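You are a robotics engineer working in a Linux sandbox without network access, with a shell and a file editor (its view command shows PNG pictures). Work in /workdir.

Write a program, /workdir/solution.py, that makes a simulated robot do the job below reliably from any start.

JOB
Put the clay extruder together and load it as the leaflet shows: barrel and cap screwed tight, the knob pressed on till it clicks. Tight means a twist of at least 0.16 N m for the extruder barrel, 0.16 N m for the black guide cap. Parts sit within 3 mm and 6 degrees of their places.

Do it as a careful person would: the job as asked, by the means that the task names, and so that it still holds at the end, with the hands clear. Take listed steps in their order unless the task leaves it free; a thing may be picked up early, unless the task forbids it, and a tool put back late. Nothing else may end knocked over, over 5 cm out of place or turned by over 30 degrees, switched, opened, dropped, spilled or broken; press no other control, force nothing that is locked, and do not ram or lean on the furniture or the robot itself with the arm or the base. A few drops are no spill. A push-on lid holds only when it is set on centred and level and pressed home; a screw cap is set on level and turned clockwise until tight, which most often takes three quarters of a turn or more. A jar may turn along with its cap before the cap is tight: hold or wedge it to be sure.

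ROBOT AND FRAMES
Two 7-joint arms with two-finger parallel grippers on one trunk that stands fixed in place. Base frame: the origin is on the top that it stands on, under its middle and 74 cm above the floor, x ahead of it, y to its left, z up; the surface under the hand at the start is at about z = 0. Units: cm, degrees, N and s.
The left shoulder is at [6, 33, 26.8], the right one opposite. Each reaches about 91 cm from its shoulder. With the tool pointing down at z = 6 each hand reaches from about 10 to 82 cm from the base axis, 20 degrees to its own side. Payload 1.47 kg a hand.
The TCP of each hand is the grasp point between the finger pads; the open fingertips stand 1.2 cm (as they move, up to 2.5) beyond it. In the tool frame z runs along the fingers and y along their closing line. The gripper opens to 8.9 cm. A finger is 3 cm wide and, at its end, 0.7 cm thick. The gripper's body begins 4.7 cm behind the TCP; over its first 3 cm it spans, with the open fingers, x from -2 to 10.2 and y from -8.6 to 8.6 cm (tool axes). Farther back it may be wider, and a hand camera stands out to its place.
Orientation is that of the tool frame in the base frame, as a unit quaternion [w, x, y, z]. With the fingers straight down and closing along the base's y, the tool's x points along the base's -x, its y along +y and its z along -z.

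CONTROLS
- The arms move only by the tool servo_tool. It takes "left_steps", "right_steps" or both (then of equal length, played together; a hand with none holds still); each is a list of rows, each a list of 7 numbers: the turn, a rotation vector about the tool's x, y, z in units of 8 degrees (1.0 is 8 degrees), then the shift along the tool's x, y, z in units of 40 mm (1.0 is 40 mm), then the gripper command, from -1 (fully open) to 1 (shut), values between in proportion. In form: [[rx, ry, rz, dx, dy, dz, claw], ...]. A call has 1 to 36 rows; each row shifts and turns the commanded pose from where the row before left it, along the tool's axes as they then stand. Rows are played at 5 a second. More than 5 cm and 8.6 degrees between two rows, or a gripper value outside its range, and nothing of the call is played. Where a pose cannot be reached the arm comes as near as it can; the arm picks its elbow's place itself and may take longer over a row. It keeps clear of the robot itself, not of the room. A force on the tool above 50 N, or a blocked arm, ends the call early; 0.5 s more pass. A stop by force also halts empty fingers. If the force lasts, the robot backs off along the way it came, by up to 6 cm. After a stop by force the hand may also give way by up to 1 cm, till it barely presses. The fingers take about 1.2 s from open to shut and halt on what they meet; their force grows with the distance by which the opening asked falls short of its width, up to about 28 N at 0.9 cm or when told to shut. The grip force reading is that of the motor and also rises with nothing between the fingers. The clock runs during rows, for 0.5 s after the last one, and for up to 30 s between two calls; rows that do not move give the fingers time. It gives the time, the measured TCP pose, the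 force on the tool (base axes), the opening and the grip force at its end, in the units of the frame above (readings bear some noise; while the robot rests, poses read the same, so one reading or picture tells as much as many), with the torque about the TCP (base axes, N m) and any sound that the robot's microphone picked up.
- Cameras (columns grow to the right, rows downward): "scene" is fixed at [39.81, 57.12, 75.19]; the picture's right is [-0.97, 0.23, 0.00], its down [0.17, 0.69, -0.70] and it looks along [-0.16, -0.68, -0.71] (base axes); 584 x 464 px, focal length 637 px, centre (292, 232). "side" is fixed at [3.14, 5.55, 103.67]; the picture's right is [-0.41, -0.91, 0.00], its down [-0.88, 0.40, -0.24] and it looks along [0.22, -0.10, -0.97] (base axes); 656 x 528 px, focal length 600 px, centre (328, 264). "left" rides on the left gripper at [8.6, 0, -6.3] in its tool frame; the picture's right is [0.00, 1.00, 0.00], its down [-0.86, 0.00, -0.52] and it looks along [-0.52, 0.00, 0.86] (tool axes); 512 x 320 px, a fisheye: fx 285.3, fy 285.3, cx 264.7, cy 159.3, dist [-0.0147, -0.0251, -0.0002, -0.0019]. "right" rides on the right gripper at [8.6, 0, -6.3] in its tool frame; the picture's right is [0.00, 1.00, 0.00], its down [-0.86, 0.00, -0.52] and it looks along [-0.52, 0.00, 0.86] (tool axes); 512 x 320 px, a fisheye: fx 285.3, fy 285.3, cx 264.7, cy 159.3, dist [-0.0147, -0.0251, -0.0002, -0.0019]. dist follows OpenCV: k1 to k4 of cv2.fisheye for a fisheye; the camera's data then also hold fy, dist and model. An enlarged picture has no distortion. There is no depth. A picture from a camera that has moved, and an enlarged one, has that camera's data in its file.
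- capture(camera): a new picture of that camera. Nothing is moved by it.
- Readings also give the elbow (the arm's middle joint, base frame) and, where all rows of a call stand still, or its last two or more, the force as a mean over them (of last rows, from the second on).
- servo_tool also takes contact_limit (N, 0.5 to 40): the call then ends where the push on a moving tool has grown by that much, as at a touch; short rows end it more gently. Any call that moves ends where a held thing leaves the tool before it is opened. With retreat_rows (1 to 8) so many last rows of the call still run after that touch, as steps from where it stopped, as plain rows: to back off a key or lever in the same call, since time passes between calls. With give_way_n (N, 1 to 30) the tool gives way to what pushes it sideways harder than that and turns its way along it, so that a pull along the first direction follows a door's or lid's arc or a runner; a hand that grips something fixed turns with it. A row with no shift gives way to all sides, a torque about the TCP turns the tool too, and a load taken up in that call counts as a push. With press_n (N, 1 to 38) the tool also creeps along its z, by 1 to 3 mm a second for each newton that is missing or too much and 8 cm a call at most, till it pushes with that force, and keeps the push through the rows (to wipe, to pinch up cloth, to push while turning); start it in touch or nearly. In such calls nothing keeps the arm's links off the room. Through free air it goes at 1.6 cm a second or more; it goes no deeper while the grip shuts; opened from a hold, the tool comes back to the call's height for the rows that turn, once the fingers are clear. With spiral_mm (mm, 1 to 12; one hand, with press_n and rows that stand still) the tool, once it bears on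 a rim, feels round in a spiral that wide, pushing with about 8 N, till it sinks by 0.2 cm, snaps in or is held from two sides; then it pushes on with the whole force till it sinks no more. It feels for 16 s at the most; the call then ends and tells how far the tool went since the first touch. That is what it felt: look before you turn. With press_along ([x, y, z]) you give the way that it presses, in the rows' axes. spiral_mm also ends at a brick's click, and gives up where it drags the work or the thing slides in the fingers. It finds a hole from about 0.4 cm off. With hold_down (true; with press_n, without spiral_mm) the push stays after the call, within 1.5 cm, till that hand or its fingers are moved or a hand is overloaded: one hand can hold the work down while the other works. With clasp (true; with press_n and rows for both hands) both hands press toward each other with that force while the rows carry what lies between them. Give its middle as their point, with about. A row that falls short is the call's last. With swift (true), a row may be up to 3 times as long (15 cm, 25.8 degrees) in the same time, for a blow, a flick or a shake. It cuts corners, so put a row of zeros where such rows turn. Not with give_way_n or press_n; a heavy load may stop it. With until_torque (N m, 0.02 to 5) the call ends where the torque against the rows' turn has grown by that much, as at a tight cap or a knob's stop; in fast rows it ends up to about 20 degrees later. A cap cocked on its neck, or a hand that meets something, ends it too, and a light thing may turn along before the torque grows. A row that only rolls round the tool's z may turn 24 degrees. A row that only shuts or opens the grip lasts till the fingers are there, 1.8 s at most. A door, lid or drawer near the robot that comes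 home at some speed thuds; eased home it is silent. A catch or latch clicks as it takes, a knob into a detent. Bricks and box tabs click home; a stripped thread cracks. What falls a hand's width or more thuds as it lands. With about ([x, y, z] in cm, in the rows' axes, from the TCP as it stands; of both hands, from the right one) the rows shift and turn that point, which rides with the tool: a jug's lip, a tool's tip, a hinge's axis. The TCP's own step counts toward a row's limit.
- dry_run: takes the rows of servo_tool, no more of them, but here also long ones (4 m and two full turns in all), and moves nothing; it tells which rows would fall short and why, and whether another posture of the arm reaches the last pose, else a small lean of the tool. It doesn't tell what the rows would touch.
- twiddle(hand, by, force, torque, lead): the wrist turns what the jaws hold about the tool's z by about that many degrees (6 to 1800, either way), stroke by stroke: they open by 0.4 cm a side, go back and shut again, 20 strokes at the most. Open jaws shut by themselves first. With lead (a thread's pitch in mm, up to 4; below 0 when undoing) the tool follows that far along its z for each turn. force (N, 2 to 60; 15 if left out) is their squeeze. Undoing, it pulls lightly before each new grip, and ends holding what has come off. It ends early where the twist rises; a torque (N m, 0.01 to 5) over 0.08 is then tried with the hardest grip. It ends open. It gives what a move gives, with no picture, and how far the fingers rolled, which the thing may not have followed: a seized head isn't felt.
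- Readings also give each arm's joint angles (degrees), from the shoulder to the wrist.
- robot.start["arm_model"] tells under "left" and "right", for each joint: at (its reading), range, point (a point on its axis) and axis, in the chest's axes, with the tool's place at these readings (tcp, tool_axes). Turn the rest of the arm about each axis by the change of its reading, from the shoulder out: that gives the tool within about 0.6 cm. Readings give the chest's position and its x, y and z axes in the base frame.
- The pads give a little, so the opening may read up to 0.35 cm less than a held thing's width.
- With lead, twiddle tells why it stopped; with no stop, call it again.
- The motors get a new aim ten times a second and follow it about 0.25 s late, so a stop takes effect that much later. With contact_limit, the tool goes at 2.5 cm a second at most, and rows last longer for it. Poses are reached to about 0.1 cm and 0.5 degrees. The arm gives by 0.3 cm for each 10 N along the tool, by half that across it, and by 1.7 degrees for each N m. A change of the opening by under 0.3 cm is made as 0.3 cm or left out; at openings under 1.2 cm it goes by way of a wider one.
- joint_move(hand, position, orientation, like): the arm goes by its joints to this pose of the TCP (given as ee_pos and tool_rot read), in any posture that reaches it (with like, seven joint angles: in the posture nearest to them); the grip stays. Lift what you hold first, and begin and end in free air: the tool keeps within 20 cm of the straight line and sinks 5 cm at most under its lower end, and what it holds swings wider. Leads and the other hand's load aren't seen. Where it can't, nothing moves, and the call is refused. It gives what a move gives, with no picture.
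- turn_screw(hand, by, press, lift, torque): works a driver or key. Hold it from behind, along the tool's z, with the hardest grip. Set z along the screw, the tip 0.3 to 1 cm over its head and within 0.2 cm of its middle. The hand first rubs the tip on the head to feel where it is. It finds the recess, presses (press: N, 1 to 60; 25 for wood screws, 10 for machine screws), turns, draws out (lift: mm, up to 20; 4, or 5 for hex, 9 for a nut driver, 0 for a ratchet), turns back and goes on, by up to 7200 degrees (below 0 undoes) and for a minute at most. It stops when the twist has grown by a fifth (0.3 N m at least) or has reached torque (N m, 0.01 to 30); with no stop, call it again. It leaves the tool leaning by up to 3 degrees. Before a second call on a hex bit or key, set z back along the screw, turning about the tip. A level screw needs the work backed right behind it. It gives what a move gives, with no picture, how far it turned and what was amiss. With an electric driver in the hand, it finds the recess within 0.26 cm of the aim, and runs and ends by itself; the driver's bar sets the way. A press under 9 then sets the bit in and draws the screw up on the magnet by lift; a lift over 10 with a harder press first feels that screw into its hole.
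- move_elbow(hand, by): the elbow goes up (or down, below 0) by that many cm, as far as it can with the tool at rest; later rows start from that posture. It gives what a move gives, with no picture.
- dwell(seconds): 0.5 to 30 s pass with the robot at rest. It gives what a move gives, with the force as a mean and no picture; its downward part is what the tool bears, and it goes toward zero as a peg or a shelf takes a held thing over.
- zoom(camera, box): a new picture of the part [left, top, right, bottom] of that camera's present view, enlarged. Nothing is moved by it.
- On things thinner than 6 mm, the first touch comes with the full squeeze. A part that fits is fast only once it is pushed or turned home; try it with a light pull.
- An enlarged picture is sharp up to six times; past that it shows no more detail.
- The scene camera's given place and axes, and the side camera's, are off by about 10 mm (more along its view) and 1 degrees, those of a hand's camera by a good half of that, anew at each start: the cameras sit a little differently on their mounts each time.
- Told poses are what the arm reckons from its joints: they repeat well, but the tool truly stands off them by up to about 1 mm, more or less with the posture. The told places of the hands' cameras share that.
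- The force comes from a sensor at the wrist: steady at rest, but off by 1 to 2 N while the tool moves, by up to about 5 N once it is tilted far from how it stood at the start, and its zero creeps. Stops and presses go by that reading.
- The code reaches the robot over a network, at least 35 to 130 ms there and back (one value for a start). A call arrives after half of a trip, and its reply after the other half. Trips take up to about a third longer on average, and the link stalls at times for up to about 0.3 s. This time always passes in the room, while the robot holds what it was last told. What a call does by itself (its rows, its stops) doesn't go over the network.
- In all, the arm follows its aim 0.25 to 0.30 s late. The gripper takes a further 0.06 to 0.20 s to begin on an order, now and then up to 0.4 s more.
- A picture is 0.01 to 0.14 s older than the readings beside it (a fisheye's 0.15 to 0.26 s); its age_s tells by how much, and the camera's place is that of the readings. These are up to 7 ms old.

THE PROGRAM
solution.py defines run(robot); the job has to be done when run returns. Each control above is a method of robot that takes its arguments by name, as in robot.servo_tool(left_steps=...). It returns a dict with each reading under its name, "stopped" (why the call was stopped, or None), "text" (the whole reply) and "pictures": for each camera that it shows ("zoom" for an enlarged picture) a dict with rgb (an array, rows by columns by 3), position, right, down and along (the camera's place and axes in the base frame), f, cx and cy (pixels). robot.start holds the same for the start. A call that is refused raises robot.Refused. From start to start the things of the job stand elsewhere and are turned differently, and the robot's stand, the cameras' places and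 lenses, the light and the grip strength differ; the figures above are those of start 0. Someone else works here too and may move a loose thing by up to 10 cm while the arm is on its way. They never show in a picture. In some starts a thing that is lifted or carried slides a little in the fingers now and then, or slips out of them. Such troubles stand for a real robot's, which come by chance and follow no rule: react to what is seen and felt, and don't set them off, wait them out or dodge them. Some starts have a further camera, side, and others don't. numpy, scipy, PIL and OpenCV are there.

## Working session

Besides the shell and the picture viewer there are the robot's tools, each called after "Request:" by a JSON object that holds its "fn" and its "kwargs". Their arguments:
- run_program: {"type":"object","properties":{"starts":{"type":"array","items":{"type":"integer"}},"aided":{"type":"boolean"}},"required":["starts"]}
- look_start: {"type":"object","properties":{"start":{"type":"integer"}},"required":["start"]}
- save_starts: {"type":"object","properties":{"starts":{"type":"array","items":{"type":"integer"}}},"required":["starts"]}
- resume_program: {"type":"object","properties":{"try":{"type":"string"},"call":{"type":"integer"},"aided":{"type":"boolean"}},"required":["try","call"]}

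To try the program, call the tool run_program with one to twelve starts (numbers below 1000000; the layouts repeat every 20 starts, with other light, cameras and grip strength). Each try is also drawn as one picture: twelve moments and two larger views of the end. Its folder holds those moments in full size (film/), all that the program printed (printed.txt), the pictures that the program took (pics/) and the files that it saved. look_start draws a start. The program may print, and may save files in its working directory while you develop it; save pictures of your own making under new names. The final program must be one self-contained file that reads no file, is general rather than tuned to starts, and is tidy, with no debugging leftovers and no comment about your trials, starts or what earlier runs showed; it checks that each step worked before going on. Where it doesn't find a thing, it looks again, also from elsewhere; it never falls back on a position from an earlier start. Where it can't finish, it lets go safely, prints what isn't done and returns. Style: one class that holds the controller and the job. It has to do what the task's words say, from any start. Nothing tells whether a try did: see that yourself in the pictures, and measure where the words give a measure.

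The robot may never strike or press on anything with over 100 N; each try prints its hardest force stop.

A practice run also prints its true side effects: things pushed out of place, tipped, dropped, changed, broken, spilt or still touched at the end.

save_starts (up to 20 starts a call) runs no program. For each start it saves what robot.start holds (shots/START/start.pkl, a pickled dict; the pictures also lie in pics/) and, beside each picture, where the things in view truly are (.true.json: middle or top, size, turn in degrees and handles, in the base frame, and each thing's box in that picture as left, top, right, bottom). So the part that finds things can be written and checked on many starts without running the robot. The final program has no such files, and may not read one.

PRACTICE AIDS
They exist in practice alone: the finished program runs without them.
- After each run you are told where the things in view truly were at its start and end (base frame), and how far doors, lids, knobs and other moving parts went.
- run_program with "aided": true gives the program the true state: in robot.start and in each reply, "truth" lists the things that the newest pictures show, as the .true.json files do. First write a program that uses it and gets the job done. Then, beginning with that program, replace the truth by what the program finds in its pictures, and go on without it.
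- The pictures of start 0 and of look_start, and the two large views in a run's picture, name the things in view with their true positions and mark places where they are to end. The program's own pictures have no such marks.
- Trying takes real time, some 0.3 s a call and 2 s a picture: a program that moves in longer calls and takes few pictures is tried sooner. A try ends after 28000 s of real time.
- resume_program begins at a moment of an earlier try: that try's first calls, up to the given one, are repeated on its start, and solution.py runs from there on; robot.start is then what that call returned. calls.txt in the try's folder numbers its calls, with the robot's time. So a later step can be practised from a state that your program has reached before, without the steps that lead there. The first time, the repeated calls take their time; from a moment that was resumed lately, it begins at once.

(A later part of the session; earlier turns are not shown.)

```bash
cd /workdir && cat src/c_motion.py src/d_vision.py
```

```text
    # ---- kinematics ----

    def read_arm(self, hand):
        """One arm's joints, tool and spheres as they stand at the start."""
        start = self.robot.start
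        model = start["arm_model"][hand]
        chest = pose(start["chest position"])
        chest[:3, :3] = np.array(start["chest axes"]).T
        axes = np.array(model["axis"]) @ chest[:3, :3].T
        axes /= np.linalg.norm(axes, axis=1, keepdims=True)
        tool = pose(model["tcp"], Rotation.from_matrix(np.array(model["tool_axes"]).T).as_rotvec(degrees=True))
        arm = SimpleNamespace(at=np.array(model["at"]), limits=np.array(model["range"]), axes=axes,
                              points=apply(chest, np.array(model["point"])), tool=chest @ tool)
        arm.foot = arm.points[0] * [1, 1, 0]
        upright = self.links(arm, np.zeros((1, 7)))[0, ARM_SPHERES[:, 0].astype(int)]
        centres = ARM_SPHERES[:, 1:4] * [1, -np.sign(arm.foot[1]), 1] + arm.foot
        arm.centres = apply(np.linalg.inv(upright), centres[:, None])
        return arm

    @staticmethod
    def links(arm, joints):
        """For each row of joint angles, how each link has moved since the start."""
        frames = np.tile(np.eye(4), (len(joints), 8, 1, 1))
        turns = np.radians(joints - arm.at)[..., None] * arm.axes
        turns = Rotation.from_rotvec(turns.reshape(-1, 3)).as_matrix().reshape(-1, 7, 3, 3)
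        frames[:, 1:, :3, :3] = turns
        frames[:, 1:, :3, 3] = arm.points - np.einsum("njab,jb->nja", turns, arm.points)
        for joint in range(1, 8):
            frames[:, joint] = frames[:, joint - 1] @ frames[:, joint]
        return frames

    def tools(self, hand, joints):
        arm = self.arms[hand]
        return self.links(arm, np.atleast_2d(joints))[:, 7] @ arm.tool

    def solve(self, hand, joints, goals, freedom=1.0, rounds=12):
        """Joint angles near those given that put the tool at the goals, and whether they do."""
        arm = self.arms[hand]
        joints = np.array(joints, float)
        for _ in range(rounds):
            frames = self.links(arm, joints)
            tool = frames[:, 7] @ arm.tool
            axes = np.einsum("njab,jb->nja", frames[:, :7, :3, :3], arm.axes)
            points = apply(frames[:, :7], arm.points[:, None])[:, :, 0]
            twist = turn_of(goals[..., :3, :3] @ np.swapaxes(tool[:, :3, :3], 1, 2))
            error = np.c_[goals[..., :3, 3] - tool[:, :3, 3], 30 * np.radians(twist)]
            slope = np.concatenate([np.cross(axes, tool[:, None, :3, 3] - points), 30 * axes], axis=2)
            slope *= np.reshape(freedom, (-1, 1))
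            pull = np.linalg.solve(np.swapaxes(slope, 1, 2) @ slope + np.eye(6), error[..., None])
            step = np.degrees(slope @ pull)[..., 0] * freedom
            joints += step * 30 / np.maximum(np.abs(step).max(axis=1, keepdims=True), 30)
        return joints, np.linalg.norm(error, axis=1) < 0.1

    def postures(self, hand, goals):
        """Several postures for each goal, with the elbow in different places."""
        arm = self.arms[hand]
        seeds = np.array([[-swivel, 0, swivel, 100, 0, wrist, 0]
                          for swivel, wrist in ((0, 80), (30, 80), (-30, 80), (60, 80), (-60, 80), (0, -20))])
        owner = np.repeat(np.arange(len(goals)), len(seeds))
        joints = np.tile(seeds, (len(goals), 1)).astype(float)
        wrists = goals[owner, :3, 3] - 24 * goals[owner, :3, 2] - arm.foot
        joints[:, 0] += heading(wrists.T) * arm.axes[0, 2]
        tool = self.tools(hand, joints)
        across = np.einsum("na,nab->bn", goals[owner, :3, 0], tool[:, :3, :2])
        joints[:, 6] = heading(across) * np.sign(arm.axes[6] @ arm.tool[:3, 2])
        joints, _ = self.solve(hand, joints, goals[owner], np.array([1, 1, 0.15, 1, 1, 1, 1]), rounds=14)
        joints, reached = self.solve(hand, joints, goals[owner], rounds=4)
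        joints = (joints + 180) % 360 - 180
        good = reached & (self.joint_room(hand, joints) > 0)
        return joints[good], owner[good]

    def joint_room(self, hand, joints):
        """Degrees left to the nearest joint limit, less a reserve."""
        limits = self.arms[hand].limits
        return np.minimum(joints - limits[:, 0], limits[:, 1] - joints).min(axis=-1) - 6

    # ---- clearance ----

    @staticmethod
    def hand_spheres(opening, load=None):
        """The gripper, its camera and its load as spheres (x, y, z, radius) in the tool frame."""
        tip, pad = fingertip(opening), opening / 2
        finger = [(x, pad + 0.4, tip - back, 0.5) for x in (-1.1, 0, 1.1) for back in (0.5, 1.6, 2.8)]
        finger += [(0, pad + 0.6, tip - 2, 1.0), (0, pad + 1, tip - 4.4, 1.5), (0, pad + 2.7, tip - 5.9, 1.3),
                   (0, pad + 3.7, tip - 6.3 - opening / 6, 1.5), (0.5, 2.7, -7, 2.9), (0, 1.8, -11.5, 3.8)]
        middle = [(0.5, 0, -7, 2.9), (0, 0, -16, 4.6), (-4.2, 0, -9.9, 2.5), (6, 0, -10.7, 1.3), (9.2, 0, -8.2, 2.5)]
        spheres = np.vstack([finger, np.array(finger) * [1, -1, 1, 1], middle])
        if load is not None:
            filling = PARTS[load.name].spheres
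            spheres = np.vstack([spheres, np.c_[apply(load.pose, filling[:, :3]), filling[:, 3]]])
        return spheres

    def arm_spheres(self, hand, joints):
        """Centres of one arm's spheres for each row of joint angles, and its tool poses."""
        arm = self.arms[hand]
        frames = self.links(arm, np.atleast_2d(joints))
        centres = apply(frames[:, ARM_SPHERES[:, 0].astype(int)], arm.centres)[:, :, 0]
        return centres, frames[:, 7] @ arm.tool

    def body(self, hand, folded=False):
        """One arm with its hand, as spheres where it now stands or where it would be folded up."""
        centres, tools = self.arm_spheres(hand, self.folds(hand)[0] if folded else self.joints(hand))
        spheres = self.hand_spheres(self.opening(hand))
        return np.vstack([np.c_[centres[0], ARM_SPHERES[:, 4]],
                          np.c_[apply(tools[0] if folded else self.tool(hand), spheres[:, :3]), spheres[:, 3]]])

    def prisms(self, skip=()):
        """Everything low that stands on the table, except what is named."""
        found = list(ROBOT_PRISMS)
        if "feet" not in skip:  # the berth that the robot keeps round its arms' feet
            found += [prism(pose(arm.foot), rounding=radius, heights=(0, top))
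                      for arm in self.arms.values() for radius, top in ((7.5, 15.5), (6.3, 30))]
        if self.stand is not None and "stand" not in skip:
            found += [prism(self.stand, (7.35, 5), 0, (0, 1.1), offset=-1.15),
                      prism(self.stand, (1.2, 7.2), 0, (0, 0.9)), prism(self.stand, (2.3, 1.6), 0, (0, 5.9), 3.5),
                      prism(self.stand, rounding=3.2, heights=(4.8, 6.9))]
            found += [piece for name, at in self.fitted.items() for piece in self.footprint(name, at)]
        for name, at in self.things.items():
            if name not in skip:
                found += self.footprint(name, at)
        return np.array(found)

    @staticmethod
    def footprint(name, at):
        """A part at a pose, as one prism for each of its convex pieces."""
        found = []
        for piece in PARTS[name].pieces:
            corners = apply(at, piece)
            middle, size, yaw = cv2.minAreaRect(corners[:, :2].astype(np.float32))
            rounding = min(size) / 2 if name != "dish" and abs(at[2, 2]) > 0.9 else 0.0
            found.append(prism(pose((*middle, 0), (0, 0, yaw)), np.array(size) / 2 - rounding, rounding,
                               (corners[:, 2].min(), corners[:, 2].max())))
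        return found

    def widen_room(self, margin):
        """Take it that no wall stands within this margin of the things as they now lie."""
        self.open_floor.update({(name, margin): (*at[:2, 3], margin) for name, at in self.things.items()})

    def room(self):
        """Half planes round the area that the robot and the things have shown to be free of walls."""
        discs = [*self.own_floor, *self.open_floor.values()]
        ring = np.vstack([lathe((r, 0), centre=(x, y), sides=16)[:, :2] for x, y, r in discs])
        behind = np.array([-1.0, 0.0]) if self.stand is None else -self.stand[:2, 0]
        return ConvexHull(np.vstack([ring, ring + 40 * behind])).equations

    def gaps(self, hand, centres, radii, skip=(), floor=0.0):
        """For each set of spheres, its distance from each obstacle but the hand's own arm."""
        x, y, z = np.moveaxis(centres.astype(np.float32), -1, 0)
        found = [z - floor]
        for px, py, cos, sin, half_x, half_y, rounding, low, high in self.prisms(skip).astype(np.float32):
            along = np.abs((x - px) * cos + (y - py) * sin) - half_x
            across = np.abs((y - py) * cos - (x - px) * sin) - half_y
            side = np.hypot(np.maximum(along, 0), np.maximum(across, 0)) - rounding
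            found.append(np.hypot(np.maximum(side, 0), np.maximum(np.maximum(low - z, z - high), 0)))
        walls = self.room()
        found.append(2 - (centres[..., :2] @ walls[:, :2].T + walls[:, 2]).max(axis=-1))
        if self.leaflet is not None:
            faces = ConvexHull(apply(self.leaflet, LEAFLET)).equations
            found.append((centres @ faces[:, :3].T + faces[:, 3]).max(axis=-1) - 0.7)
        others = np.vstack([self.body(OTHER[hand], folded=OTHER[hand] == self.busy), MAST_SPHERES])
        squares = (centres ** 2).sum(-1)[..., None] - 2 * centres @ others[:, :3].T + (others[:, :3] ** 2).sum(-1)
        found.append((np.sqrt(np.maximum(squares, 0)) - others[:, 3]).min(axis=-1) - 1.0)
        return np.stack([(gap - radii).min(axis=-1) for gap in found], axis=-1)

    def arm_gaps(self, hand, joints, spheres):
        """Clearance of the arm's links from each obstacle, and of its far end from its own shoulder."""
        centres, tools = self.arm_spheres(hand, joints)
        link, radii = ARM_SPHERES[:, 0], ARM_SPHERES[:, 4]
        outer = self.gaps(hand, centres[:, link >= 2], radii[link >= 2] + 1, ["feet"], TRAVEL_FLOOR - 2)
        far = np.concatenate([centres[:, link >= 5], apply(tools, spheres[:, :3])], axis=1)
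        far_radii = np.r_[radii[link >= 5], spheres[:, 3]]
        spans = np.linalg.norm(far[:, :, None] - centres[:, None, link <= 2], axis=-1)
        return np.c_[outer, (spans - far_radii[:, None] - radii[link <= 2]).min(axis=(1, 2)) - 0.5]

    def travel_gaps(self, hand, joints):
        """Clearance of the whole arm with its load from each obstacle, as it must be kept on the way."""
        spheres = self.hand_spheres(self.opening(hand), self.loads[hand])
        floor = TRAVEL_FLOOR if self.leaflet is not None else 27.0
        centres = apply(self.tools(hand, joints), spheres[:, :3])
        return np.c_[self.arm_gaps(hand, joints, spheres), self.gaps(hand, centres, spheres[:, 3], floor=floor - 1.5)]

    # ---- planning ----

    def rank(self, hand, paths, costs, spheres, skip=(), least=0.2, tries=40):
        """Of several tool paths, those that this arm can follow: (cost, index, first posture), best first."""
        paths = np.asarray(paths)
        between = paths[:, :-1].copy()
        between[..., 3] = (between[..., 3] + paths[:, 1:, :, 3]) / 2
        centres = apply(np.concatenate([paths, between], axis=1), spheres[:, :3])
        gap = self.gaps(hand, centres, spheres[:, 3], skip, floor=-50).min(axis=(1, 2))
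        clear = (gap > least) & ((centres[..., 2] - spheres[:, 3]).min(axis=(1, 2)) > -0.05)
        costs = np.asarray(costs) + 2 * np.maximum(2 - gap, 0) ** 2
        for balked in self.balked[hand]:
            for weights in ((0, 0, 0, 1), (4, 4, 4, 1)):  # the same place, and there the same turn too
                costs += 4 * (np.linalg.norm((paths - balked) * weights, axis=(2, 3)).min(axis=1) < 3.5)
        kept = np.array([index for index in np.argsort(costs) if clear[index]][:tries], int)
        if not len(kept):
            return []
        joints, owner = self.postures(hand, paths[kept, -1])
        owner = kept[owner]
        gap, room = np.full(len(owner), np.inf), np.full(len(owner), np.inf)
        for stage in reversed(range(paths.shape[1] if len(owner) else 0)):
            joints, reached = self.solve(hand, joints, paths[owner, stage])
            gap = np.minimum(gap, self.arm_gaps(hand, joints, spheres).min(axis=1))
            room = np.minimum(room, np.where(reached, self.joint_room(hand, joints), -1))
            room = np.minimum(room, joints[:, 3] - 25)  # a stretched elbow steers badly
        cost = costs[owner] + 0.5 * np.maximum(3 - gap, 0) ** 2 + 0.01 * np.maximum(25 - room, 0) ** 2
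        cost += 0.004 * np.abs(joints - self.joints(hand)).sum(axis=1) + 0.01 * np.abs(joints[:, [2, 4]]).sum(axis=1)
        best = {}
        for row in np.argsort(cost):
            if gap[row] > 0 and room[row] > 0:
                best.setdefault(owner[row], (cost[row], owner[row], joints[row]))
        return list(best.values())

    def route(self, hand, goal):
        """Postures to pass through, each joined to the next by a clear straight line of the joints."""
        nodes = np.array([self.joints(hand), goal])
        ends = self.travel_gaps(hand, nodes)

        def clear(a, b):
            share = np.linspace(0, 1, int(np.abs(nodes[a] - nodes[b]).max() / 2) + 3)[:, None]
            line = nodes[a] + share * (nodes[b] - nodes[a])
            from_ends = np.abs(line[:, None] - nodes[:2]).max(axis=2)
            need = np.minimum((ends - 0.2 + from_ends[..., None] / 15).min(axis=1), 1.5)
            return (self.travel_gaps(hand, line) > need).all()

        if clear(0, 1):
            return [goal]
        tools = self.tools(hand, nodes)
        shifts = [(0, 0, 6), (0, 0, 14), (0, 0, 24), (8, 0, 12), (-8, 0, 12), (0, 10, 12), (0, -10, 12)]
        near, reached = self.solve(hand, np.repeat(nodes, len(shifts), axis=0),
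                                   np.array([moved(tool, shift) for tool in tools for shift in shifts]))
        middle = nodes.mean(axis=0)
        blends = middle + (nodes[1] - middle) * self.random.uniform(-1.1, 1.1, (120, 7))
        blends += self.random.normal(0, 1, (120, 7)) * [20, 20, 10, 25, 10, 20, 30]
        extra = np.vstack([near[reached], blends])
        extra = extra[(self.joint_room(hand, extra) > 0) & (self.travel_gaps(hand, extra).min(axis=1) > 0.3)]
        nodes = np.vstack([nodes, extra[:60]])
        lengths = np.linalg.norm((nodes[:, None] - nodes) * [1, 1, 1, 1, 0.7, 0.7, 0.3], axis=2)
        queue, done = [(0.0, 0.0, [0])], set()
        for _ in range(600):
            if not queue:
                break
            _, length, chain = heapq.heappop(queue)
            last = chain[-1]
            if last in done or (len(chain) > 1 and not clear(chain[-2], last)):
                continue
            if last == 1:
                return list(nodes[chain[1:]])
            done.add(last)
            for node in set(range(len(nodes))) - done:
                further = length + lengths[last, node] + 15
< truncated lines 254-568 >
... hidden."""
        lines = view.lines = self.sight_lines(view)
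        eye = self.eye(view)[:3, 3]
        ground = eye - lines * eye[2] / np.minimum(lines[..., 2:], -1e-3)
        middle, span = (0, 90) if self.stand is None or self.leaflet is None else (self.stand[:3, 3], WORK_RADIUS)
        free = (ground[..., 0] > -6) & (np.linalg.norm(ground - middle, axis=2) < span) & (view.image.max(axis=2) > 4)
        spans = view.bodies[:, :3] - eye
        distances = np.linalg.norm(spans, axis=1)
        sines = (view.bodies[:, 3] + 0.15 + 0.008 * distances) / distances
        for span, distance, sine in zip(spans, distances, sines):
            if sine < 0.9:
                free &= lines @ (span / distance).astype(np.float32) < np.sqrt(1 - sine ** 2)
        if self.leaflet is not None:
            faces = ConvexHull(apply(self.leaflet, LEAFLET)).equations
            free[free] = ~self.hidden(ground[free], eye, faces, -0.6)
        view.colours = np.full(free.shape, UNSEEN)
        if free.sum() > 1000:
            tints = np.log(view.image + 8) @ TINTS
            warmth = tints[..., 0] - tints[..., 1]
            wood = (free & (np.abs(warmth - np.percentile(warmth[free], 80)) < 0.2)).astype(np.float32)[..., None]
            sums = cv2.resize(np.dstack([tints * wood, wood]), None, fx=0.125, fy=0.125, interpolation=cv2.INTER_AREA)
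            sums = cv2.GaussianBlur(sums, (0, 0), 3) + 0.02 * sums.mean(axis=(0, 1))
            tints -= cv2.resize(sums[..., :3] / sums[..., 3:], free.shape[::-1])
            distances = (((tints[free, None] - COLOURS[:, 1:]) * np.float32([1, 1, 0.3])) ** 2).sum(axis=2)
            view.colours[free] = COLOURS[distances.argmin(axis=1), 0]
        return view.colours

    def silhouette(self, view, name, at):
        """The window of a picture round a thing, and for each of its pieces each pixel's distance (cm) outside it."""
        local = np.linalg.inv(self.eye(view)) @ at
        hulls = [cv2.convexHull(self.project(view, apply(local, piece)).astype(np.float32))[:, 0]
                 for piece in PARTS[name].pieces]
        scale = view.focal[0] / np.linalg.norm(local[:3, 3])
        size = view.image.shape[1::-1]
        low = np.clip(np.vstack(hulls).min(axis=0) - 1.2 * scale, 0, np.subtract(size, 1)).astype(int)
        high = np.clip(np.vstack(hulls).max(axis=0) + 1.2 * scale + 2, low + 1, size).astype(int)
        distances, framed = [], 0
        for hull in hulls:
            inside = np.zeros((high - low)[::-1], np.uint8)
            cv2.fillConvexPoly(inside, (16 * (hull - low)).astype(np.int32), 1, shift=4)
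            inward, outward = (cv2.distanceTransform(mask, cv2.DIST_L2, 3).clip(0, 999) for mask in (inside, 1 - inside))
            distances.append((outward - inward + inside) / scale)
            framed += int(inside.sum())
        in_frame = min(framed / (sum(map(cv2.contourArea, hulls)) + 1), 1)
        return np.s_[low[1]:high[1], low[0]:high[0]], np.array(distances), in_frame

    def overlap(self, name, view, at):
        """How well a thing's colour fills its silhouette and no more, how much of it shows, and a better pose."""
        part = PARTS[name]
        window, distances, in_frame = self.silhouette(view, name, at)
        colours, distance = view.colours[window], distances[:part.coloured].min(axis=0)
        seen = (colours != UNSEEN) & (distances[part.coloured:].min(axis=0, initial=1) > 0)
        alike = seen & (colours == part.colour) & (distance < 1.2)
        inside = seen & (distance < -0.05)
        if name == "barrel" and (alike & inside).any():  # its walls mirror the wood, and its bore is dark
            hull = cv2.convexHull(np.argwhere(alike & inside)[:, ::-1].astype(np.int32))
            alike |= seen & (cv2.fillConvexPoly(np.zeros(alike.shape, np.uint8), hull, 1) > 0) & (colours <= BLACK)
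        shown = in_frame * np.mean(colours[distance < 0.4] != UNSEEN) if inside.any() else 0.0
        if not (alike.any() and inside.any()):
            return 0.0, shown, at
        depth = apply(at, part.pieces[0]).mean(axis=0)[2] - self.eye(view)[2, 3]
        here, there = (view.lines[window][mask].mean(axis=0) for mask in (inside, alike))
        better = moved(at, (there / there[2] - here / here[2]) * depth)
        return (inside & alike).sum() / (inside | alike & (distance > 0.15)).sum(), shown, better

    def judge(self, name, views, at, thorough=False):
        """How well the pictures bear out a thing at about this pose (None if none shows it), and its pose."""
        verdicts = []
        for view in views:
            score, shown, there = self.overlap(name, view, self.overlap(name, view, at)[2])
            if shown > 0.5:
                if thorough and score > 0.3:
                    there, quality = self.refine(name, view, there, (1, 1, 0, 0, 0, 10), 0.7)
                    score = 0.7 * self.overlap(name, view, there)[0] + 0.3 * quality
                verdicts.append((score, shown ** 6 * 2500 / np.sum((self.eye(view) - at)[:3, 3] ** 2), there))
        if not verdicts:
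            return None, at
        scores, weights, poses = zip(*verdicts)
        return np.dot(scores, weights) / (np.sum(weights) + 0.02), poses[np.argmax(np.power(scores, 4) * weights)]

    @staticmethod
    def ways_to_lie(name, eye, line, anyhow):
        """Every pose in which a thing may lie with its middle on a line of sight, and how unusual each is."""
        part = PARTS[name]
        middle = UP * np.vstack(part.pieces[:part.coloured])[:, 2].max() / 2
        for index, (tilt, height) in enumerate(part.rests if anyhow else part.rests[:1]):
            for yaw in (0,) if part.round and tilt % 180 == 0 else range(0, 180 if name == "dish" else 360, 12):
                at = pose(UP * height, (0, 0, yaw)) @ pose(turn=(0, tilt, 0))
                away = eye - apply(at, middle[None])[0]
                yield moved(at, away - line * away[2] / line[2]), 0.06 * (index > 0)

    def spot(self, name, views, anyhow=False):
        """The best match for a thing on the table in some wide pictures, as (score, pose)."""
        part = PARTS[name]
        size = np.prod(np.ptp(np.vstack(part.pieces[:part.coloured]), axis=0)[:2])
        guesses = []
        for view in views:
            eye = self.eye(view)[:3, 3]
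            mask = cv2.morphologyEx((view.colours == part.colour).astype(np.uint8), cv2.MORPH_OPEN, np.ones((3, 3)))
            _, _, boxes, centres = cv2.connectedComponentsWithStats(mask)
            for box, (column, row) in zip(boxes[1:], centres[1:].astype(int)):
                distance = (1.2 - eye[2]) / view.lines[row, column, 2]
                if not 0.2 < box[4] * (distance / view.focal[0]) ** 2 / size < 3:
                    continue
                tried = []
                for at, oddness in self.ways_to_lie(name, eye, view.lines[row, column], anyhow):
                    match, shown, at = self.overlap(name, view, self.overlap(name, view, at)[2])
                    tried.append(((match - oddness) * min(shown + 0.1, 1), oddness, at))
                guesses += sorted(tried, key=lambda guess: -guess[0])[:3]
        hits = [(0.0, None)]
        for match, oddness, at in sorted(guesses, key=lambda guess: -guess[0])[:8]:
            if match > 0.4:
                score, at = self.judge(name, views, at, thorough=True)
                hits.append(((score or 0.0) - oddness, at))
        return max(hits, key=lambda hit: hit[0])

    def find_leaflet(self, views):
        """Place the leaflet by its pale face and the wood before and beside it, if these pictures show it."""
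        def face(sideways, upward):
            return np.array([(0.47 * v, u, 0.88 * v) for u in sideways for v in upward])

        front, sides = np.linspace(-19, 19, 9), (-1, 1)
        pale = np.vstack([face(front, (0.8, 2.5)), face(20.2 * np.array(sides), (2, 4, 6, 8, 11, 14))])
        wood = np.vstack([face(front, (0,)) - (0.8, 0, 0), face(front, (0,)) - (2.5, 0, 0),
                          face(21.8 * np.array(sides), (0, 2, 4)), face(23.5 * np.array(sides), (0, 2, 4))])
        probes, signs = np.vstack([pale, wood]), np.r_[np.ones(len(pale)), -np.ones(len(wood))]
        known, self.leaflet = self.leaflet, None
        maps = [np.pad((colours == PALE) * 1.0 - (colours == WOOD), 1) for colours in map(self.label, views)]
        best = np.array([46.0, 0.0, 0.0])
        for spans, counts in (((18, 36, 54), (19, 25, 19)), ((2, 4, 6), (9, 13, 9))):
            grid = np.stack(np.meshgrid(*map(np.linspace, best - spans, best + spans, counts)), axis=-1).reshape(-1, 3)
            turned = (probes[:, 0] + 1j * probes[:, 1]) * np.exp(1j * np.radians(grid[:, 2:]))
            points = np.dstack([turned.real + grid[:, :1], turned.imag + grid[:, 1:2], turned.real * 0 + probes[:, 2]])
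            votes = 0
            for view, signed in zip(views, maps):
                pixels = self.project(view, apply(np.linalg.inv(self.eye(view)), points)) + 1.5
                columns, rows = np.moveaxis(np.clip(pixels, 0, np.array(signed.shape[::-1]) - 1).astype(int), -1, 0)
                votes = votes + signed[rows, columns] * signs
            scores = np.clip(votes, -1.5, 1.5).mean(axis=1) / 1.5
            best = grid[scores > scores.max() - 0.005 * (counts[0] < 10) - 1e-9].mean(axis=0)
        self.leaflet = pose((*best[:2], 0), (0, 0, best[2])) if scores.max() > 0.6 else known

    def strike(self, views, name, at):
        """Mark a thing's part of these wide pictures as explained."""
        for view in views:
            window, distances, _ = self.silhouette(view, name, at)
            view.colours[window][distances.min(axis=0) < 0.4] = UNSEEN

    def votes(self, name, views, points):
        """How far these wide pictures show a thing's colour at each point, from -1 to 1."""
        total = 0
        for view in views:
            signed = np.float32(view.colours == PARTS[name].colour) * 2 - (view.colours != UNSEEN)
            signed = np.pad(cv2.GaussianBlur(signed, (0, 0), 4), 1)
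            pixels = self.project(view, apply(np.linalg.inv(self.eye(view)), points)) + 1.5
            columns, rows = np.clip(pixels, 0, np.array(signed.shape[::-1]) - 1).astype(int).T
            total = total + signed[rows, columns]
        return total / len(views)

    def tumbled(self, name, views, point):
        """The best match for a thing near a point, at any height and turned any way, as (score, pose)."""
        part = PARTS[name]
        others = [(other, at) for other, at in {"stand": self.stand, **self.things, **self.fitted}.items()
                  if other != name]
        for view in views:
            self.label(view)
        for other, at in others:
            if other in self.things or part.colour == PALE and other != "stand":
                self.strike(views, other, at)
        grid = np.mgrid[-9:9:0.4, -9:9:0.4, 0.6:22:0.4].reshape(3, -1).T + point * [1, 1, 0]
        size = np.ptp(part.corners, axis=0).max()
        grid = grid[self.gaps(self.busy, grid[:, None], 0, [name])[:, :-3].min(axis=1) < size]
        votes = self.votes(name, views, grid)
        centres = []
        for _ in range(2):
            near = np.linalg.norm(grid - grid[votes.argmax()], axis=1) < 1.5 + size / 2
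            centres.append(grid[near & (votes > votes.max() - 0.15)].mean(axis=0))
            votes[near] = -1
        if np.linalg.norm((point - self.stand[:3, 3])[:2]) < 6:
            centres.append(self.stand[:3, 3] + UP * (ENTRIES.get(name, (7,))[0] + 0.5))
        body = np.vstack(part.pieces[:part.coloured])
        own = pose(-UP * body[:, 2].max() / 2)
        tilts = (0,) if name == "dish" else range(0, 91 if name in REVERSIBLE else 181, 30)
        starts = [pose(centre, (0, 0, yaw)) @ pose(turn=(0, tilt, 0))
                  for centre, tilt, yaw in product(centres, tilts, range(0, 360, 30))]
        starts += [self.things[name] @ np.linalg.inv(own)] if name in self.things else []
        screens = [self.screens(view, others) for view in views]
        cameras = [np.linalg.inv(self.eye(view)) for view in views]

        def fitted(start, reach):
            values, quality = self.fit(part, views, screens, lambda values, index:
                                       cameras[index] @ start @ pose(values[:3], values[3:]) @ own,
                                       np.zeros(6), [1, 1, 1, 20, 20, 20], reach)
            at = start @ pose(values[:3], values[3:])
            colour = np.percentile(self.votes(name, views, apply(at, 0.8 * apply(own, body[::4]))), 70)
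            gap = self.gaps(self.busy, apply(at @ own, part.corners), 0, [name])[:-3].min()
            return quality + 0.15 * colour - 0.3 * (abs(gap) > 0.5), at  # it has to rest on something

        fits = sorted((fitted(start, 0.8) for start in starts), key=lambda fit: -fit[0])
        if name == "dish":  # its long sides fit wherever along them it stands
            fits += [fitted(at @ pose((shift, 0, 0), (0, 0, end)), 0.8)
                     for (_, at), shift, end in product(fits[:2], np.linspace(-4, 4, 8), (0, 180))]
            fits.sort(key=lambda fit: -fit[0])
        score, at = max((fitted(at, 0.4) for _, at in fits[:6]), key=lambda fit: fit[0])
        return score, at @ pose(turn=(0, 180 * (name in REVERSIBLE and at[2, 2] < 0), 0)) @ own

    def update(self, views, anyhow=True):
        """Bring what is known of the loose things into line with these wide pictures."""
        def find(name):
            score, at = self.spot(name, views, anyhow)
            if at is not None and name in self.things:  # it takes a good match near by to overrule what is known
                score -= 0.12 + (not 2.5 < np.linalg.norm((at - self.things[name])[:3, 3]) < 16)
            return score, at

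        for view in views:
            self.label(view)
        for name, at in [("stand", self.stand), *self.fitted.items()]:
            self.strike(views, name, at)
        settled = [*self.fitted, *(load.name for load in self.loads.values() if load is not None)]
        verdicts = {name: self.judge(name, views, at) for name, at in self.things.items() if name not in settled}
        for name, (score, at) in verdicts.items():
            if score is None or score > 0.5:
                self.strike(views, name, at)
            if score is not None and score > 0.5:
                settled.append(name)
                self.things[name] = at if self.distance(at, self.things[name]) > 0.8 else self.things[name]
        hits = {name: find(name) for name in LOOSE if name not in settled}
        while hits:
            name = max(hits, key=lambda name: hits[name][0])
            score, at = hits.pop(name)
            self.trace("spotted", name, score, at)
            if score > 0.55:
                self.things[name] = at
                self.strike(views, name, at)
                hits.update({other: find(other) for other in hits if PARTS[other].colour == PARTS[name].colour})
```

```bash
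cd /workdir && sed -n 250,383p src/c_motion.py; sed -n 1,190p src/d_vision.py
```

```text
                return list(nodes[chain[1:]])
            done.add(last)
            for node in set(range(len(nodes))) - done:
                further = length + lengths[last, node] + 15
                heapq.heappush(queue, (further + 1.5 * lengths[node, 1], further, chain + [node]))
        return None

    # ---- moving ----

    def call(self, control, **arguments):
        """Run a control and keep its readings."""
        try:
            reply = getattr(self.robot, control)(**arguments)
        except self.robot.Refused as refusal:
            raise Trouble(f"{control} was refused ({refusal})") from refusal
        if "left_ee_pos" in reply:
            self.state = reply
        return reply

    def tool(self, hand):
        w, x, y, z = self.state[hand + "_tool_rot"]
        return pose(self.state[hand + "_ee_pos"], Rotation.from_quat([x, y, z, w]).as_rotvec(degrees=True))

    def joints(self, hand):
        return np.array(self.state[hand + "_joint angles"])

    def opening(self, hand):
        return self.state[hand + "_opening"]

    def rest(self, seconds=0.5):
        self.call("dwell", seconds=seconds)

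    def rows(self, hand, goal, stride):
        """Rows that take the tool to the goal in a straight line, stride cm at a time."""
        start = self.aims[hand]
        twist, shift = turn_of(np.linalg.inv(start) @ goal), goal[:3, 3] - start[:3, 3]
        count = int(max(np.linalg.norm(shift) / stride, np.linalg.norm(twist) / 6)) + 1
        axes = [(start @ pose(turn=twist * row / count))[:3, :3] for row in range(count)]
        return [[*(twist / count / 8).tolist(), *(shift @ turned / count / 4).tolist(), self.claws[hand]]
                for turned in axes]

    def still(self, hand, count):
        return [[0.0] * 6 + [self.claws[hand]]] * count

    def play(self, hand, rows, **options):
        """Play rows; tells why they were stopped, if they were."""
        for first in range(0, len(rows), 36):
            stopped = self.call("servo_tool", **{hand + "_steps": rows[first:first + 36]}, **options)["stopped"]
            if stopped:
                return stopped
        return None

    def head_for(self, hand, goal, stride, **options):
        """Take the tool straight toward a pose; tells why it was stopped, if it was."""
        way = (goal - self.aims[hand])[:3, 3]
        stopped = self.play(hand, self.rows(hand, goal, stride) + self.still(hand, 1), **options)
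        short = way * ((goal - self.tool(hand))[:3, 3] @ way) / (way @ way + 1e-9)
        self.aims[hand] = moved(goal, -short) if stopped else goal
        if self.distance(self.tool(hand), self.aims[hand]) > 0.3:
            self.aims[hand] = self.tool(hand)
        return stopped

    @staticmethod
    def distance(one, other):
        """How far two poses are apart, a degree counting as a millimetre."""
        miss = np.linalg.inv(one) @ other
        return max(np.linalg.norm(miss[:3, 3]), 0.1 * np.linalg.norm(turn_of(miss)))

    def move(self, hand, goal, stride=3.0, **options):
        """Take the tool straight to a pose through free air."""
        for _ in range(3):
            stopped = self.head_for(hand, goal, stride, **options)
            if stopped:
                raise Trouble(f"the {hand} hand was {stopped}")
            if self.distance(self.tool(hand), goal) < 0.16:
                return
            self.aims[hand] = self.tool(hand)
        if self.distance(self.tool(hand), goal) > 0.4:
            self.balked[hand].append(goal)
            raise Trouble(f"the {hand} hand falls short")

    def set_opening(self, hand, opening):
        """Ask the fingers for an opening and wait till they rest."""
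        self.claws[hand] = float(np.clip(1 - 2 * opening / WIDE_OPEN, -1, 1))
        self.play(hand, self.still(hand, 3))

    def travel(self, hand, goal):
        """Take the arm to a posture by a clear route, with the other arm out of the way."""
        if self.busy != hand:
            if self.busy is not None:
                self.park(self.busy)
            self.busy = hand
        return self.follow(hand, goal)

    def follow(self, hand, goal):
        """Take the arm to a posture; tells whether there was a clear route that the robot would take."""
        route = self.route(hand, goal)
        return route is not None and all(self.swing(hand, posture) for posture in route)

    def swing(self, hand, goal, halvings=4):
        """Follow a line of the joints, halving it where the tool would curve or the robot refuses it."""
        start, share = self.joints(hand), np.linspace(0, 1, 9)[:, None]
        tools = self.tools(hand, start + share * (goal - start))
        points = tools[:, :3, 3]
        bow = np.linalg.norm(points - points[0] - share * (points[-1] - points[0]), axis=1).max()
        if bow < 4.5 or not halvings:
            x, y, z, w = Rotation.from_matrix(tools[-1, :3, :3]).as_quat().tolist()
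            try:
                stopped = self.call("joint_move", hand=hand, position=points[-1].tolist(), orientation=[w, x, y, z],
                                    like=goal.tolist())["stopped"]
            except Trouble:
                if np.abs(goal - start).max() < 20 or not halvings:
                    return False
            else:
                self.aims[hand] = self.tool(hand) if stopped else tools[-1]
                if stopped:
                    raise Trouble(f"the {hand} arm was stopped: {stopped}")
                return True
        return all(self.swing(hand, part, halvings - 1) for part in ((start + goal) / 2, goal))

    def folds(self, hand):
        """Postures in which an arm waits, high over its own foot."""
        arm = self.arms[hand]
        inward = -np.sign(arm.foot[1]) * arm.axes[0, 2]
        return np.array([[inward * swing, lean, 0, bend, 0, 60, np.clip(self.joints(hand)[6], -150, 150)]
                         for swing in (0, 12, 25) for lean, bend in ((-30, 75), (-20, 60))])

    def park(self, hand):
        folds = self.folds(hand)
        gaps = np.minimum(self.travel_gaps(hand, folds).min(axis=1), 2.5)
        if not any(self.follow(hand, folds[index]) for index in np.argsort(-gaps, kind="stable")):
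            raise Trouble(f"the {hand} arm cannot fold up")
        if self.busy == hand:
            self.busy = None

    # ---- pictures ----

    def read_mount(self, hand):
        """A hand's camera in its tool frame: its x is the picture's right, its z the line of sight."""
        picture = self.robot.start["pictures"][hand]
        axes = Rotation.from_matrix(np.c_[picture["right"], picture["down"], picture["along"]])
        return np.linalg.inv(self.tool(hand)) @ pose(picture["position"], axes.as_rotvec(degrees=True))

    def view(self, hand, picture):
        """A hand camera's picture, with its lens and what the robot then hid."""
        bodies = [TRUNK_SPHERES, MAST_SPHERES] + [self.body(side) for side in HANDS]
        bodies += [FLANGE_SPHERES + (*arm.foot, 0) for arm in self.arms.values()]
        return SimpleNamespace(hand=hand, tool=self.tool(hand), opening=self.opening(hand), bodies=np.vstack(bodies),
                               image=cv2.GaussianBlur(picture["rgb"].astype(np.float32), (0, 0), 0.8),
                               focal=np.array([picture["f"], picture.get("fy", picture["f"])]),
                               centre=np.array([picture["cx"], picture["cy"]]) - 0.5,
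                               dist=picture["dist"] if picture.get("model") == "fisheye" else None)

    def capture(self, hand):
        return self.view(hand, self.call("capture", camera=hand)["pictures"][hand])

    def zoom(self, hand, points):
        """An enlarged picture round these points."""
        lens = self.lenses[hand]
        pixels = self.project(lens, apply(np.linalg.inv(self.tool(hand) @ self.mounts[hand]), points))
        size = np.array(lens.image.shape[1::-1])
        half = np.clip(0.55 * np.ptp(pixels, axis=0).max() + 10, 43, size.min() / 2)
        middle = np.clip((pixels.min(axis=0) + pixels.max(axis=0)) / 2, half, size - half)
        box = np.r_[middle - half, middle + half].round().astype(int).tolist()
        return self.view(hand, self.call("zoom", camera=hand, box=box)["pictures"]["zoom"])

    def eye(self, view):
        """Where the camera stood."""
        return view.tool @ self.mounts[view.hand]

    @staticmethod
    def project(view, points):
        """Pixels of points that are given in the camera's frame."""
        if view.dist is None:
            return points[..., :2] / np.maximum(points[..., 2:], 0.1) * view.focal + view.centre
        span = np.maximum(np.hypot(points[..., :1], points[..., 1:2]), 1e-9)
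        angle = np.minimum(np.arctan2(span, points[..., 2:]), 1.4)
        bent = angle * np.polyval([*view.dist[::-1], 1], angle ** 2)
        return points[..., :2] * bent / span * view.focal + view.centre

    def sight_lines(self, view):
        """For each pixel of a wide picture, its direction in the base frame."""
        if view.hand not in self.rays:
            rows, columns = np.indices(view.image.shape[:2])
            flat = (np.dstack([columns, rows]) - view.centre) / view.focal
            bent = np.maximum(np.linalg.norm(flat, axis=2, keepdims=True), 1e-9)
            angles = np.linspace(0, 1.4, 300)
            angle = np.interp(bent, angles * np.polyval([*view.dist[::-1], 1], angles ** 2), angles)
            self.rays[view.hand] = np.dstack([flat / bent * np.sin(angle), np.cos(angle)])
        return (self.rays[view.hand] @ self.eye(view)[:3, :3].T).astype(np.float32)

    @staticmethod
    def hidden(points, eye, faces, skin=0.02):
        """Which points are hidden from the eye by a convex solid, less a skin."""
        height = points @ faces[:, :3].T + faces[:, 3] + skin
        rise = (eye - points) @ faces[:, :3].T
        crossing = -height / np.where(np.abs(rise) < 1e-9, 1e-9, rise)
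        return (np.where(rise < 0, crossing, 0).max(axis=-1).clip(0)
                < np.where(rise >= 0, crossing, 1).min(axis=-1).clip(None, 1))

    # ---- fitting outlines ----

    def screens(self, view, others=()):
        """The fingers and these (name, pose), as convex solids in the camera's frame."""
        tip, pad = fingertip(view.opening), view.opening / 2
        finger = np.array([(x, y, z) for x in (-1.8, 1.8) for y, z in
                           ((pad - 0.15, tip + 0.2), (pad + 1.1, tip + 0.2), (pad - 0.15, tip - 7), (pad + 3.5, tip - 7))])
        tool = np.linalg.inv(self.mounts[view.hand])
        solids = [ConvexHull(apply(tool, finger * [1, side, 1])).equations for side in (1, -1)]
        for name, at in others:
            pieces = PARTS[name].faces[:1] + STAVES if name == "barrel" else PARTS[name].faces
            solids += [(faces - [0, 0, 0, 0.15]) @ np.linalg.inv(at) @ self.eye(view) for faces in pieces]
        return solids

    def outline(self, view, part, local, screens):
        """Visible points along a part's outlines (in its own frame), their pixels and their normals."""
        eye = np.linalg.inv(local)[:3, 3]
        found = []
        for index, piece in enumerate(part.pieces + part.marks):
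            pixels = self.project(view, apply(local, piece))
            ring = cv2.convexHull(pixels.astype(np.float32), returnPoints=False)[:, 0]
            ring = np.r_[ring, ring[0]]
            sides = np.diff(pixels[ring], axis=0)
            lengths = np.linalg.norm(sides, axis=1) + 1e-9
            ends = np.r_[0, np.cumsum(lengths)]
            spots = np.arange(1, ends[-1], np.clip(ends[-1] / 40, 2, 6))
            side = np.searchsorted(ends, spots) - 1
            share = ((spots - ends[side]) / lengths[side])[:, None]
            points = piece[ring[side]] * (1 - share) + piece[ring[side + 1]] * share
            seen = np.ones(len(points), bool)
            for faces in part.faces[:index] + part.faces[index + 1:] + [faces @ local for faces in screens]:
                seen &= ~self.hidden(points, eye, faces)
            found.append(np.c_[points, sides[side, ::-1] * [1, -1] / lengths[side, None]][seen])
        points, normals = np.hsplit(np.vstack(found), [3])
        pixels = self.project(view, apply(local, points))
        inside = ((pixels > 4) & (pixels < np.array(view.image.shape[1::-1]) - 5)).all(axis=1)
        return points[inside], pixels[inside], normals[inside]

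    @staticmethod
    def edges(view, pixels, normals, reach):
        """How far along each normal the picture's nearest strong edge lies, and its weight."""
        steps = np.arange(-reach - 1.5, reach + 1.6, 0.5)
        lines = pixels[:, None] + steps[:, None] * normals[:, None]
        beside = normals[:, None, ::-1] * [1.5, -1.5]
        colours = sum(cv2.remap(view.image, (lines + side * beside).astype(np.float32), None, cv2.INTER_LINEAR,
                                borderMode=cv2.BORDER_REPLICATE) for side in (-1, 0, 1)) / 3
        slope = np.linalg.norm((colours[:, 2:] - colours[:, :-2]) @ TINTS * (1.6, 1.6, 0.7), axis=2)
        steps = steps[1:-1]
        peak = (slope * np.exp(-0.5 * (steps / reach) ** 2))[:, 1:-1].argmax(axis=1) + 1
        before, top, after = (slope[np.arange(len(peak)), peak + shift] for shift in (-1, 0, 1))
        real = (top >= before) & (top >= after) & (top > 2.5)
        offsets = steps[peak] + 0.25 * real * (before - after) / np.minimum(before - 2 * top + after, -1e-6)
        return offsets, np.minimum(top / 8, 1) * real

    def fit(self, part, views, screens, place, values, spreads, reach):
        """Adjust values till the part's outlines lie on the pictures' edges.

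        place(values, index) is the part's pose in that view's camera frame; spreads say how far
        from zero each value is likely to be, and reach (cm) how far off the outline may start.
        Gives the values and the share of the outline that lies on an edge.
        """
        values, spreads = np.array(values, float), np.array(spreads, float)
        free = np.flatnonzero(spreads)
        stiffness = np.diag(spreads[free] ** -2.0)
        for shrink in (1, 0.8, 0.6, 0.4, 0.25, 0.15, 0.1):
            rows = []
            for index, view in enumerate(views):
                local = place(values, index)
                points, pixels, normals = self.outline(view, part, local, screens[index])
                if len(points) < 8:
                    continue
                scale = view.focal[0] / np.linalg.norm(apply(local, points), axis=1).mean()
                window = np.clip(reach * shrink * scale, 2.0, 40.0)
                offsets, weights = self.edges(view, pixels, normals, window)
                nudged = np.array([place(values + 1e-3 * step, index) for step in np.eye(len(values))[free]])
                slopes = ((self.project(view, apply(nudged, points)) - pixels) * normals).sum(axis=2).T / 1e-3
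                rows.append(np.c_[offsets, weights, np.full((len(points), 2), (window, max(0.03 * scale, 1.0))), slopes])
            if not rows:
                return values, 0.0
            rows = np.vstack(rows)
            offsets, weights, windows, slack = rows[:, :4].T
            slopes, misses = rows[:, 4:], np.zeros(len(rows))
            for _ in range(8):
                trust = 0.1 * weights / (1 + (misses / np.maximum(windows / 4, 0.7)) ** 2) ** 2
                step = np.linalg.solve(slopes.T @ (slopes * trust[:, None]) + stiffness,
                                       slopes.T @ (trust * offsets) - stiffness @ values[free])
                misses = offsets - slopes @ step
            values[free] += step
        return values, float(np.mean((np.abs(misses) < slack) & (weights > 0)))

    def refine(self, name, view, at, spreads, reach, others=(), axes=None):
        """A thing's pose as one picture shows it, and how well it fits.

        spreads: how far it may shift along and turn about the given axes (the base's if none).
        """
        centre = pose(self.middle(name, at), (0, 0, 0) if axes is None else turn_of(axes))
        own, camera = np.linalg.inv(centre) @ at, np.linalg.inv(self.eye(view)) @ centre
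        values, quality = self.fit(PARTS[name], [view], [self.screens(view, others)],
                                   lambda values, _: camera @ pose(values[:3], values[3:]) @ own,
                                   np.zeros(6), spreads, reach)
        return centre @ pose(values[:3], values[3:]) @ own, quality

    def turned_over(self, hand, name, at):
        """Whether a close look shows a part's hollow end where this pose has its closed one, or the reverse."""
        view = self.zoom(hand, apply(at, PARTS[name].corners))
        at, quality = self.refine(name, view, at, (0.5, 0.5, 0.02, 0, 0, 5), 0.5)
        local = np.linalg.inv(self.eye(view)) @ at
        facing = local[:3, 2] @ unit(local[:3, 3])
        rings = lathe(*[(radius, PARTS[name].height * (facing < 0)) for radius in HOLLOWS[name]]).reshape(-1, 64, 3)
        pixels = self.project(view, apply(local, rings)).astype(np.float32)
        shades = cv2.remap(view.image.mean(axis=2), pixels, None, cv2.INTER_LINEAR) + 1
        darkness = np.percentile(shades[:-1].min(axis=0) / shades[-1], 20)
        self.trace("hollow", name, facing, darkness)
        return quality > 0.15 and abs(facing) > 0.6 and (darkness < 0.58) != (facing > 0)

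    # ---- finding things by colour and shape ----

    def label(self, view):
        """Name the colour of each pixel of a wide picture; UNSEEN where the table is hidden."""
        lines = view.lines = self.sight_lines(view)
        eye = self.eye(view)[:3, 3]
        ground = eye - lines * eye[2] / np.minimum(lines[..., 2:], -1e-3)
        middle, span = (0, 90) if self.stand is None or self.leaflet is None else (self.stand[:3, 3], WORK_RADIUS)
        free = (ground[..., 0] > -6) & (np.linalg.norm(ground - middle, axis=2) < span) & (view.image.max(axis=2) > 4)
```

```bash
cd /workdir && cat src/e_look.py
```

```text
    # ---- looking round ----

    def reach(self, hand, plans):
        """Take the arm to the first of these plans that it has a route to; gives that plan's index."""
        for _, index, posture in plans[:6]:
            if self.travel(hand, posture):
                return index
        raise Trouble(f"the {hand} arm finds no way there")

    def look(self, hand, point, distance, yaw=0, tilts=(25, 10)):
        """A wide picture of a point from about that distance, with the hand turned as near to yaw as may be."""
        paths, costs = [], []
        for turn, (rank, tilt) in product(range(-180, 180, 20), enumerate(tilts)):
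            tool = downward((0, 0, 0), yaw + turn, tilt)
            camera = tool @ self.mounts[hand]
            paths.append([moved(tool, point - camera[:3, 3] - distance * camera[:3, 2])])
            costs.append(rank + abs(turn) / 15)
        self.reach(hand, self.rank(hand, paths, costs, self.hand_spheres(self.opening(hand), self.loads[hand])))
        self.rest()
        return self.capture(hand)

    def look_round(self, stations, done):
        """Wide pictures from these (hand, x, y, yaw) in turn, till done(pictures) is true."""
        views = []
        for hand, x, y, yaw in stations:
            try:
                views.append(self.look(hand, np.array([x, y, 0.0]), 50, yaw))
            except Trouble:
                continue
            if done(views):
                break
        return views

    def find_fixtures(self, views):
        """Look for the leaflet and the stand in these pictures; tells whether both are found."""
        if len(views) > 1:
            self.find_leaflet(views)
            for view in views:
                self.label(view)
            score, stand = self.spot("stand", views)
            self.stand = stand if score > 0.6 else None
        return self.leaflet is not None and self.stand is not None

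    def calibrate(self, hand):
        """Learn from the bare stand how a hand's camera sits, and where this arm reckons the stand to be."""
        stand, middle = PARTS["stand"], apply(self.stand, np.array([[-1.0, 0, 3]]))[0]
        wides, closes, errors, told = [], [], [], self.mounts[hand]
        for aside, distance, yaw in ((0, 28, 0), (0, 24, 70), (0, 24, -70), (0, 26, -160),
                                     (11, 22, 0), (-11, 22, 0), (0, 18, 0)):
            wides.append(self.look(hand, middle + (0, aside, 0), distance, yaw, (0, 12)))
            self.label(wides[-1])
            at = self.judge("stand", wides[-1:], self.stand, thorough=True)[1]
            close = self.zoom(hand, apply(at, stand.corners))
            at, quality = self.refine("stand", close, at, (1, 1, 1, 1, 1, 2), 0.6)
            if quality > 0.3:
                closes.append(close)
                error = np.linalg.inv(self.stand) @ at
                errors += [*error[:3, 3], *turn_of(error)]
        if len(closes) < 4:
            raise Trouble(f"the {hand} camera does not make out the stand")

        def place(values, index):
            """values: how far off are the camera, the stand, the tool in all postures, and each single posture."""
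            mount, at, lean, own = (pose(*values[6 * k:6 * k + 6].reshape(2, 3)) for k in (0, 1, 2, 3 + index))
            tool = closes[index].tool.copy()
            tool[:3, :3] = lean[:3, :3] @ tool[:3, :3]
            return np.linalg.inv(tool @ told @ mount) @ self.stand @ own @ at

        spreads = np.r_[[0.6] * 6, 2, 2, 0.05, 0, 0, 3, 0, 0, 0, 0.4, 0.4, 0, [0.03] * len(errors)]
        values = np.r_[np.zeros(18), errors]
        for reach in (0.3, 0.15):
            values, quality = self.fit(stand, closes, [self.screens(close) for close in closes], place, values,
                                       spreads, reach)
            self.mounts[hand] = told @ pose(values[:3], values[3:6])
        self.stand = self.stands[hand] = self.stand @ pose(values[6:9], values[9:12])
        self.trace("calibrated", hand, quality, values)
        return wides

    def survey(self):
        """Find the leaflet, the stand and the loose things, and calibrate both hands' cameras."""
        for hand in HANDS:
            self.move(hand, moved(self.tool(hand), UP * max(34 - self.tool(hand)[2, 3], 0)))
        self.park("right")
        views = self.look_round(STATIONS["left"] + STATIONS["right"], self.find_fixtures)
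        if self.leaflet is None or self.stand is None:
            raise Trouble("the leaflet or the stand is nowhere to be seen")
        self.update(views, anyhow=False)
        self.widen_room(16)
        views += self.calibrate("left")
        views += self.look_round(STATIONS["right"][:2], lambda views: False)
        views += self.calibrate("right")
        self.find_leaflet(views)
        self.things = {}
        self.update(views, anyhow=False)
        self.widen_room(16)

    @staticmethod
    def middle(name, at):
        return apply(at, UP[None] * PARTS[name].height / 2)[0]

    def inspect(self, hand, name, at, spreads=(0.5, 0.5, 0.08, 0, 0, 5), reach=0.5):
        """A thing's pose from an enlarged picture, and how well it fits."""
        view = self.zoom(hand, apply(at, PARTS[name].corners))
        others = [(other, there) for other, there in {"stand": self.stand, **self.things, **self.fitted}.items()
                  if other != name]
        starts = [at]
        if name == "die" and at[2, 2] > 0.8:  # its hole may be turned any way
            starts = [at @ pose(turn=(0, 0, yaw)) for yaw in range(0, 90, 15)]
        elif name == "dish" or abs(at[2, 2]) < 0.3:  # its long sides fit wherever along them it lies
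            way = at[:3, 0 if name == "dish" else 2] * [1, 1, 0]
            starts = [moved(at, way * shift * spreads[0]) for shift in (0, -0.7, 0.7, -1.4, 1.4)]
        at, quality = max((self.refine(name, view, start, spreads, reach, others) for start in starts),
                          key=lambda fit: fit[1])
        if len(starts) > 1:
            at, quality = self.refine(name, view, at, spreads, reach / 2, others)
        self.trace("inspect", name, view, at, quality)
        return at, quality

    def sightings(self, name, at, slack):
        """A part's poses within slack of this one, as seen from here and then from two other sides."""
        hand = self.busy
        for turn in (0, 100, 100):
            with suppress(Trouble):
                if turn:
                    self.look(hand, self.middle(name, at), 24, heading(self.tool(hand)[:, 1]) - 90 + turn, (20, 10))
                seen, quality = self.inspect(hand, name, at, slack * np.array([1, 1, 1, 10, 10, 25]), 1.5 * slack)
                if quality > 0.3:
                    yield seen

    def at_stand(self, name, at):
        """Whether a part at this pose has arrived: it only has to be let go or made fast."""
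        at = np.linalg.inv(self.stand) @ at
        x, y, z = (at - SEATS[name])[:3, 3]
        if name == "dish":
            return -9 < x < 2 and abs(y) < 7.5 and -0.7 < z < 2 and abs(at[0, 0]) > 0.9 and at[2, 2] > 0.9
        return np.hypot(x, y) < 0.5 and abs(z) < 0.9 and at[2, 2] > 0.99 and self.askew(name, at) < 3.5

    @staticmethod
    def askew(name, at):
        """How far a part at this pose in the stand's frame is turned from lying square to it, if that matters."""
        return abs((heading(at[:, 0]) + 45) % 90 - 45) if name in ("dish", "die") else 0.0

    def on_table(self, name, at):
        """The plain way of lying on the table that this pose amounts to; None if the thing leans or lies higher."""
        for tilt, height in PARTS[name].rests:
            plain = pose(UP * height, (0, 0, heading(at[:, 2 if tilt % 180 else 0]))) @ pose(turn=(0, tilt, 0))
            shift = self.middle(name, at) - self.middle(name, plain)
            if abs(shift[2]) < 0.3 and plain[:3, 2] @ at[:3, 2] > np.cos(np.radians(6)):
                return moved(plain, shift * [1, 1, 0])
        return None

    def pin_down(self, name, point):
        """A thing's pose however it has fallen, from pictures taken round a point; None if they do not show it."""
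        hand = self.busy if abs(point[1]) < 15 else "left" if point[1] > 0 else "right"
        views = []
        for yaw in (0, 120, -120):
            with suppress(Trouble):
                views.append(self.look(hand, point, 30, yaw, (0, 12)))
        quality, at = self.tumbled(name, views, point) if len(views) > 1 else (0.0, None)
        self.trace("pinned", name, views, point, quality, at)
        if quality < 0.36:
            return None
        plain = self.on_table(name, at)
        return at if plain is None else plain

    def places(self, name):
        """Points at which a missing thing may be, the likeliest first."""
        stations = STATIONS[self.busy] + STATIONS[OTHER[self.busy]]
        drops = [self.middle(name, self.parted[name])] if name in self.parted else []
        for station in [(self.busy, x, y, 0) for x, y, _ in drops] + stations:
            views = self.look_round([station], any)
            self.things.pop(name, None)
            self.update(views)
            if name in self.things:
                yield self.middle(name, self.things[name])
            if drops:
                yield drops.pop() * [1, 1, 0.4]
        yield self.stand[:3, 3] + UP * 4

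    def search(self, name):
        """Find a thing that is not where it was: it may have fallen into its place, or anywhere else."""
        if name in self.parted and name in ENTRIES:
            at = moved(self.parted[name], UP * (SEATS[name] - self.parted[name])[2, 3])
            if self.at_stand(name, at):
                self.things[name] = at
                seen = next(self.sightings(name, at, 0.4), None)
                if seen is not None and self.at_stand(name, seen):
                    self.things[name] = seen
                    return
        for point in self.places(name):
            seen = self.pin_down(name, point)
            if seen is not None:
                self.things[name] = seen
                self.widen_room(4)
                return
        self.things.pop(name, None)
        raise Trouble(f"the {name} is nowhere to be seen")

    def trace(self, *words):
        pass
```

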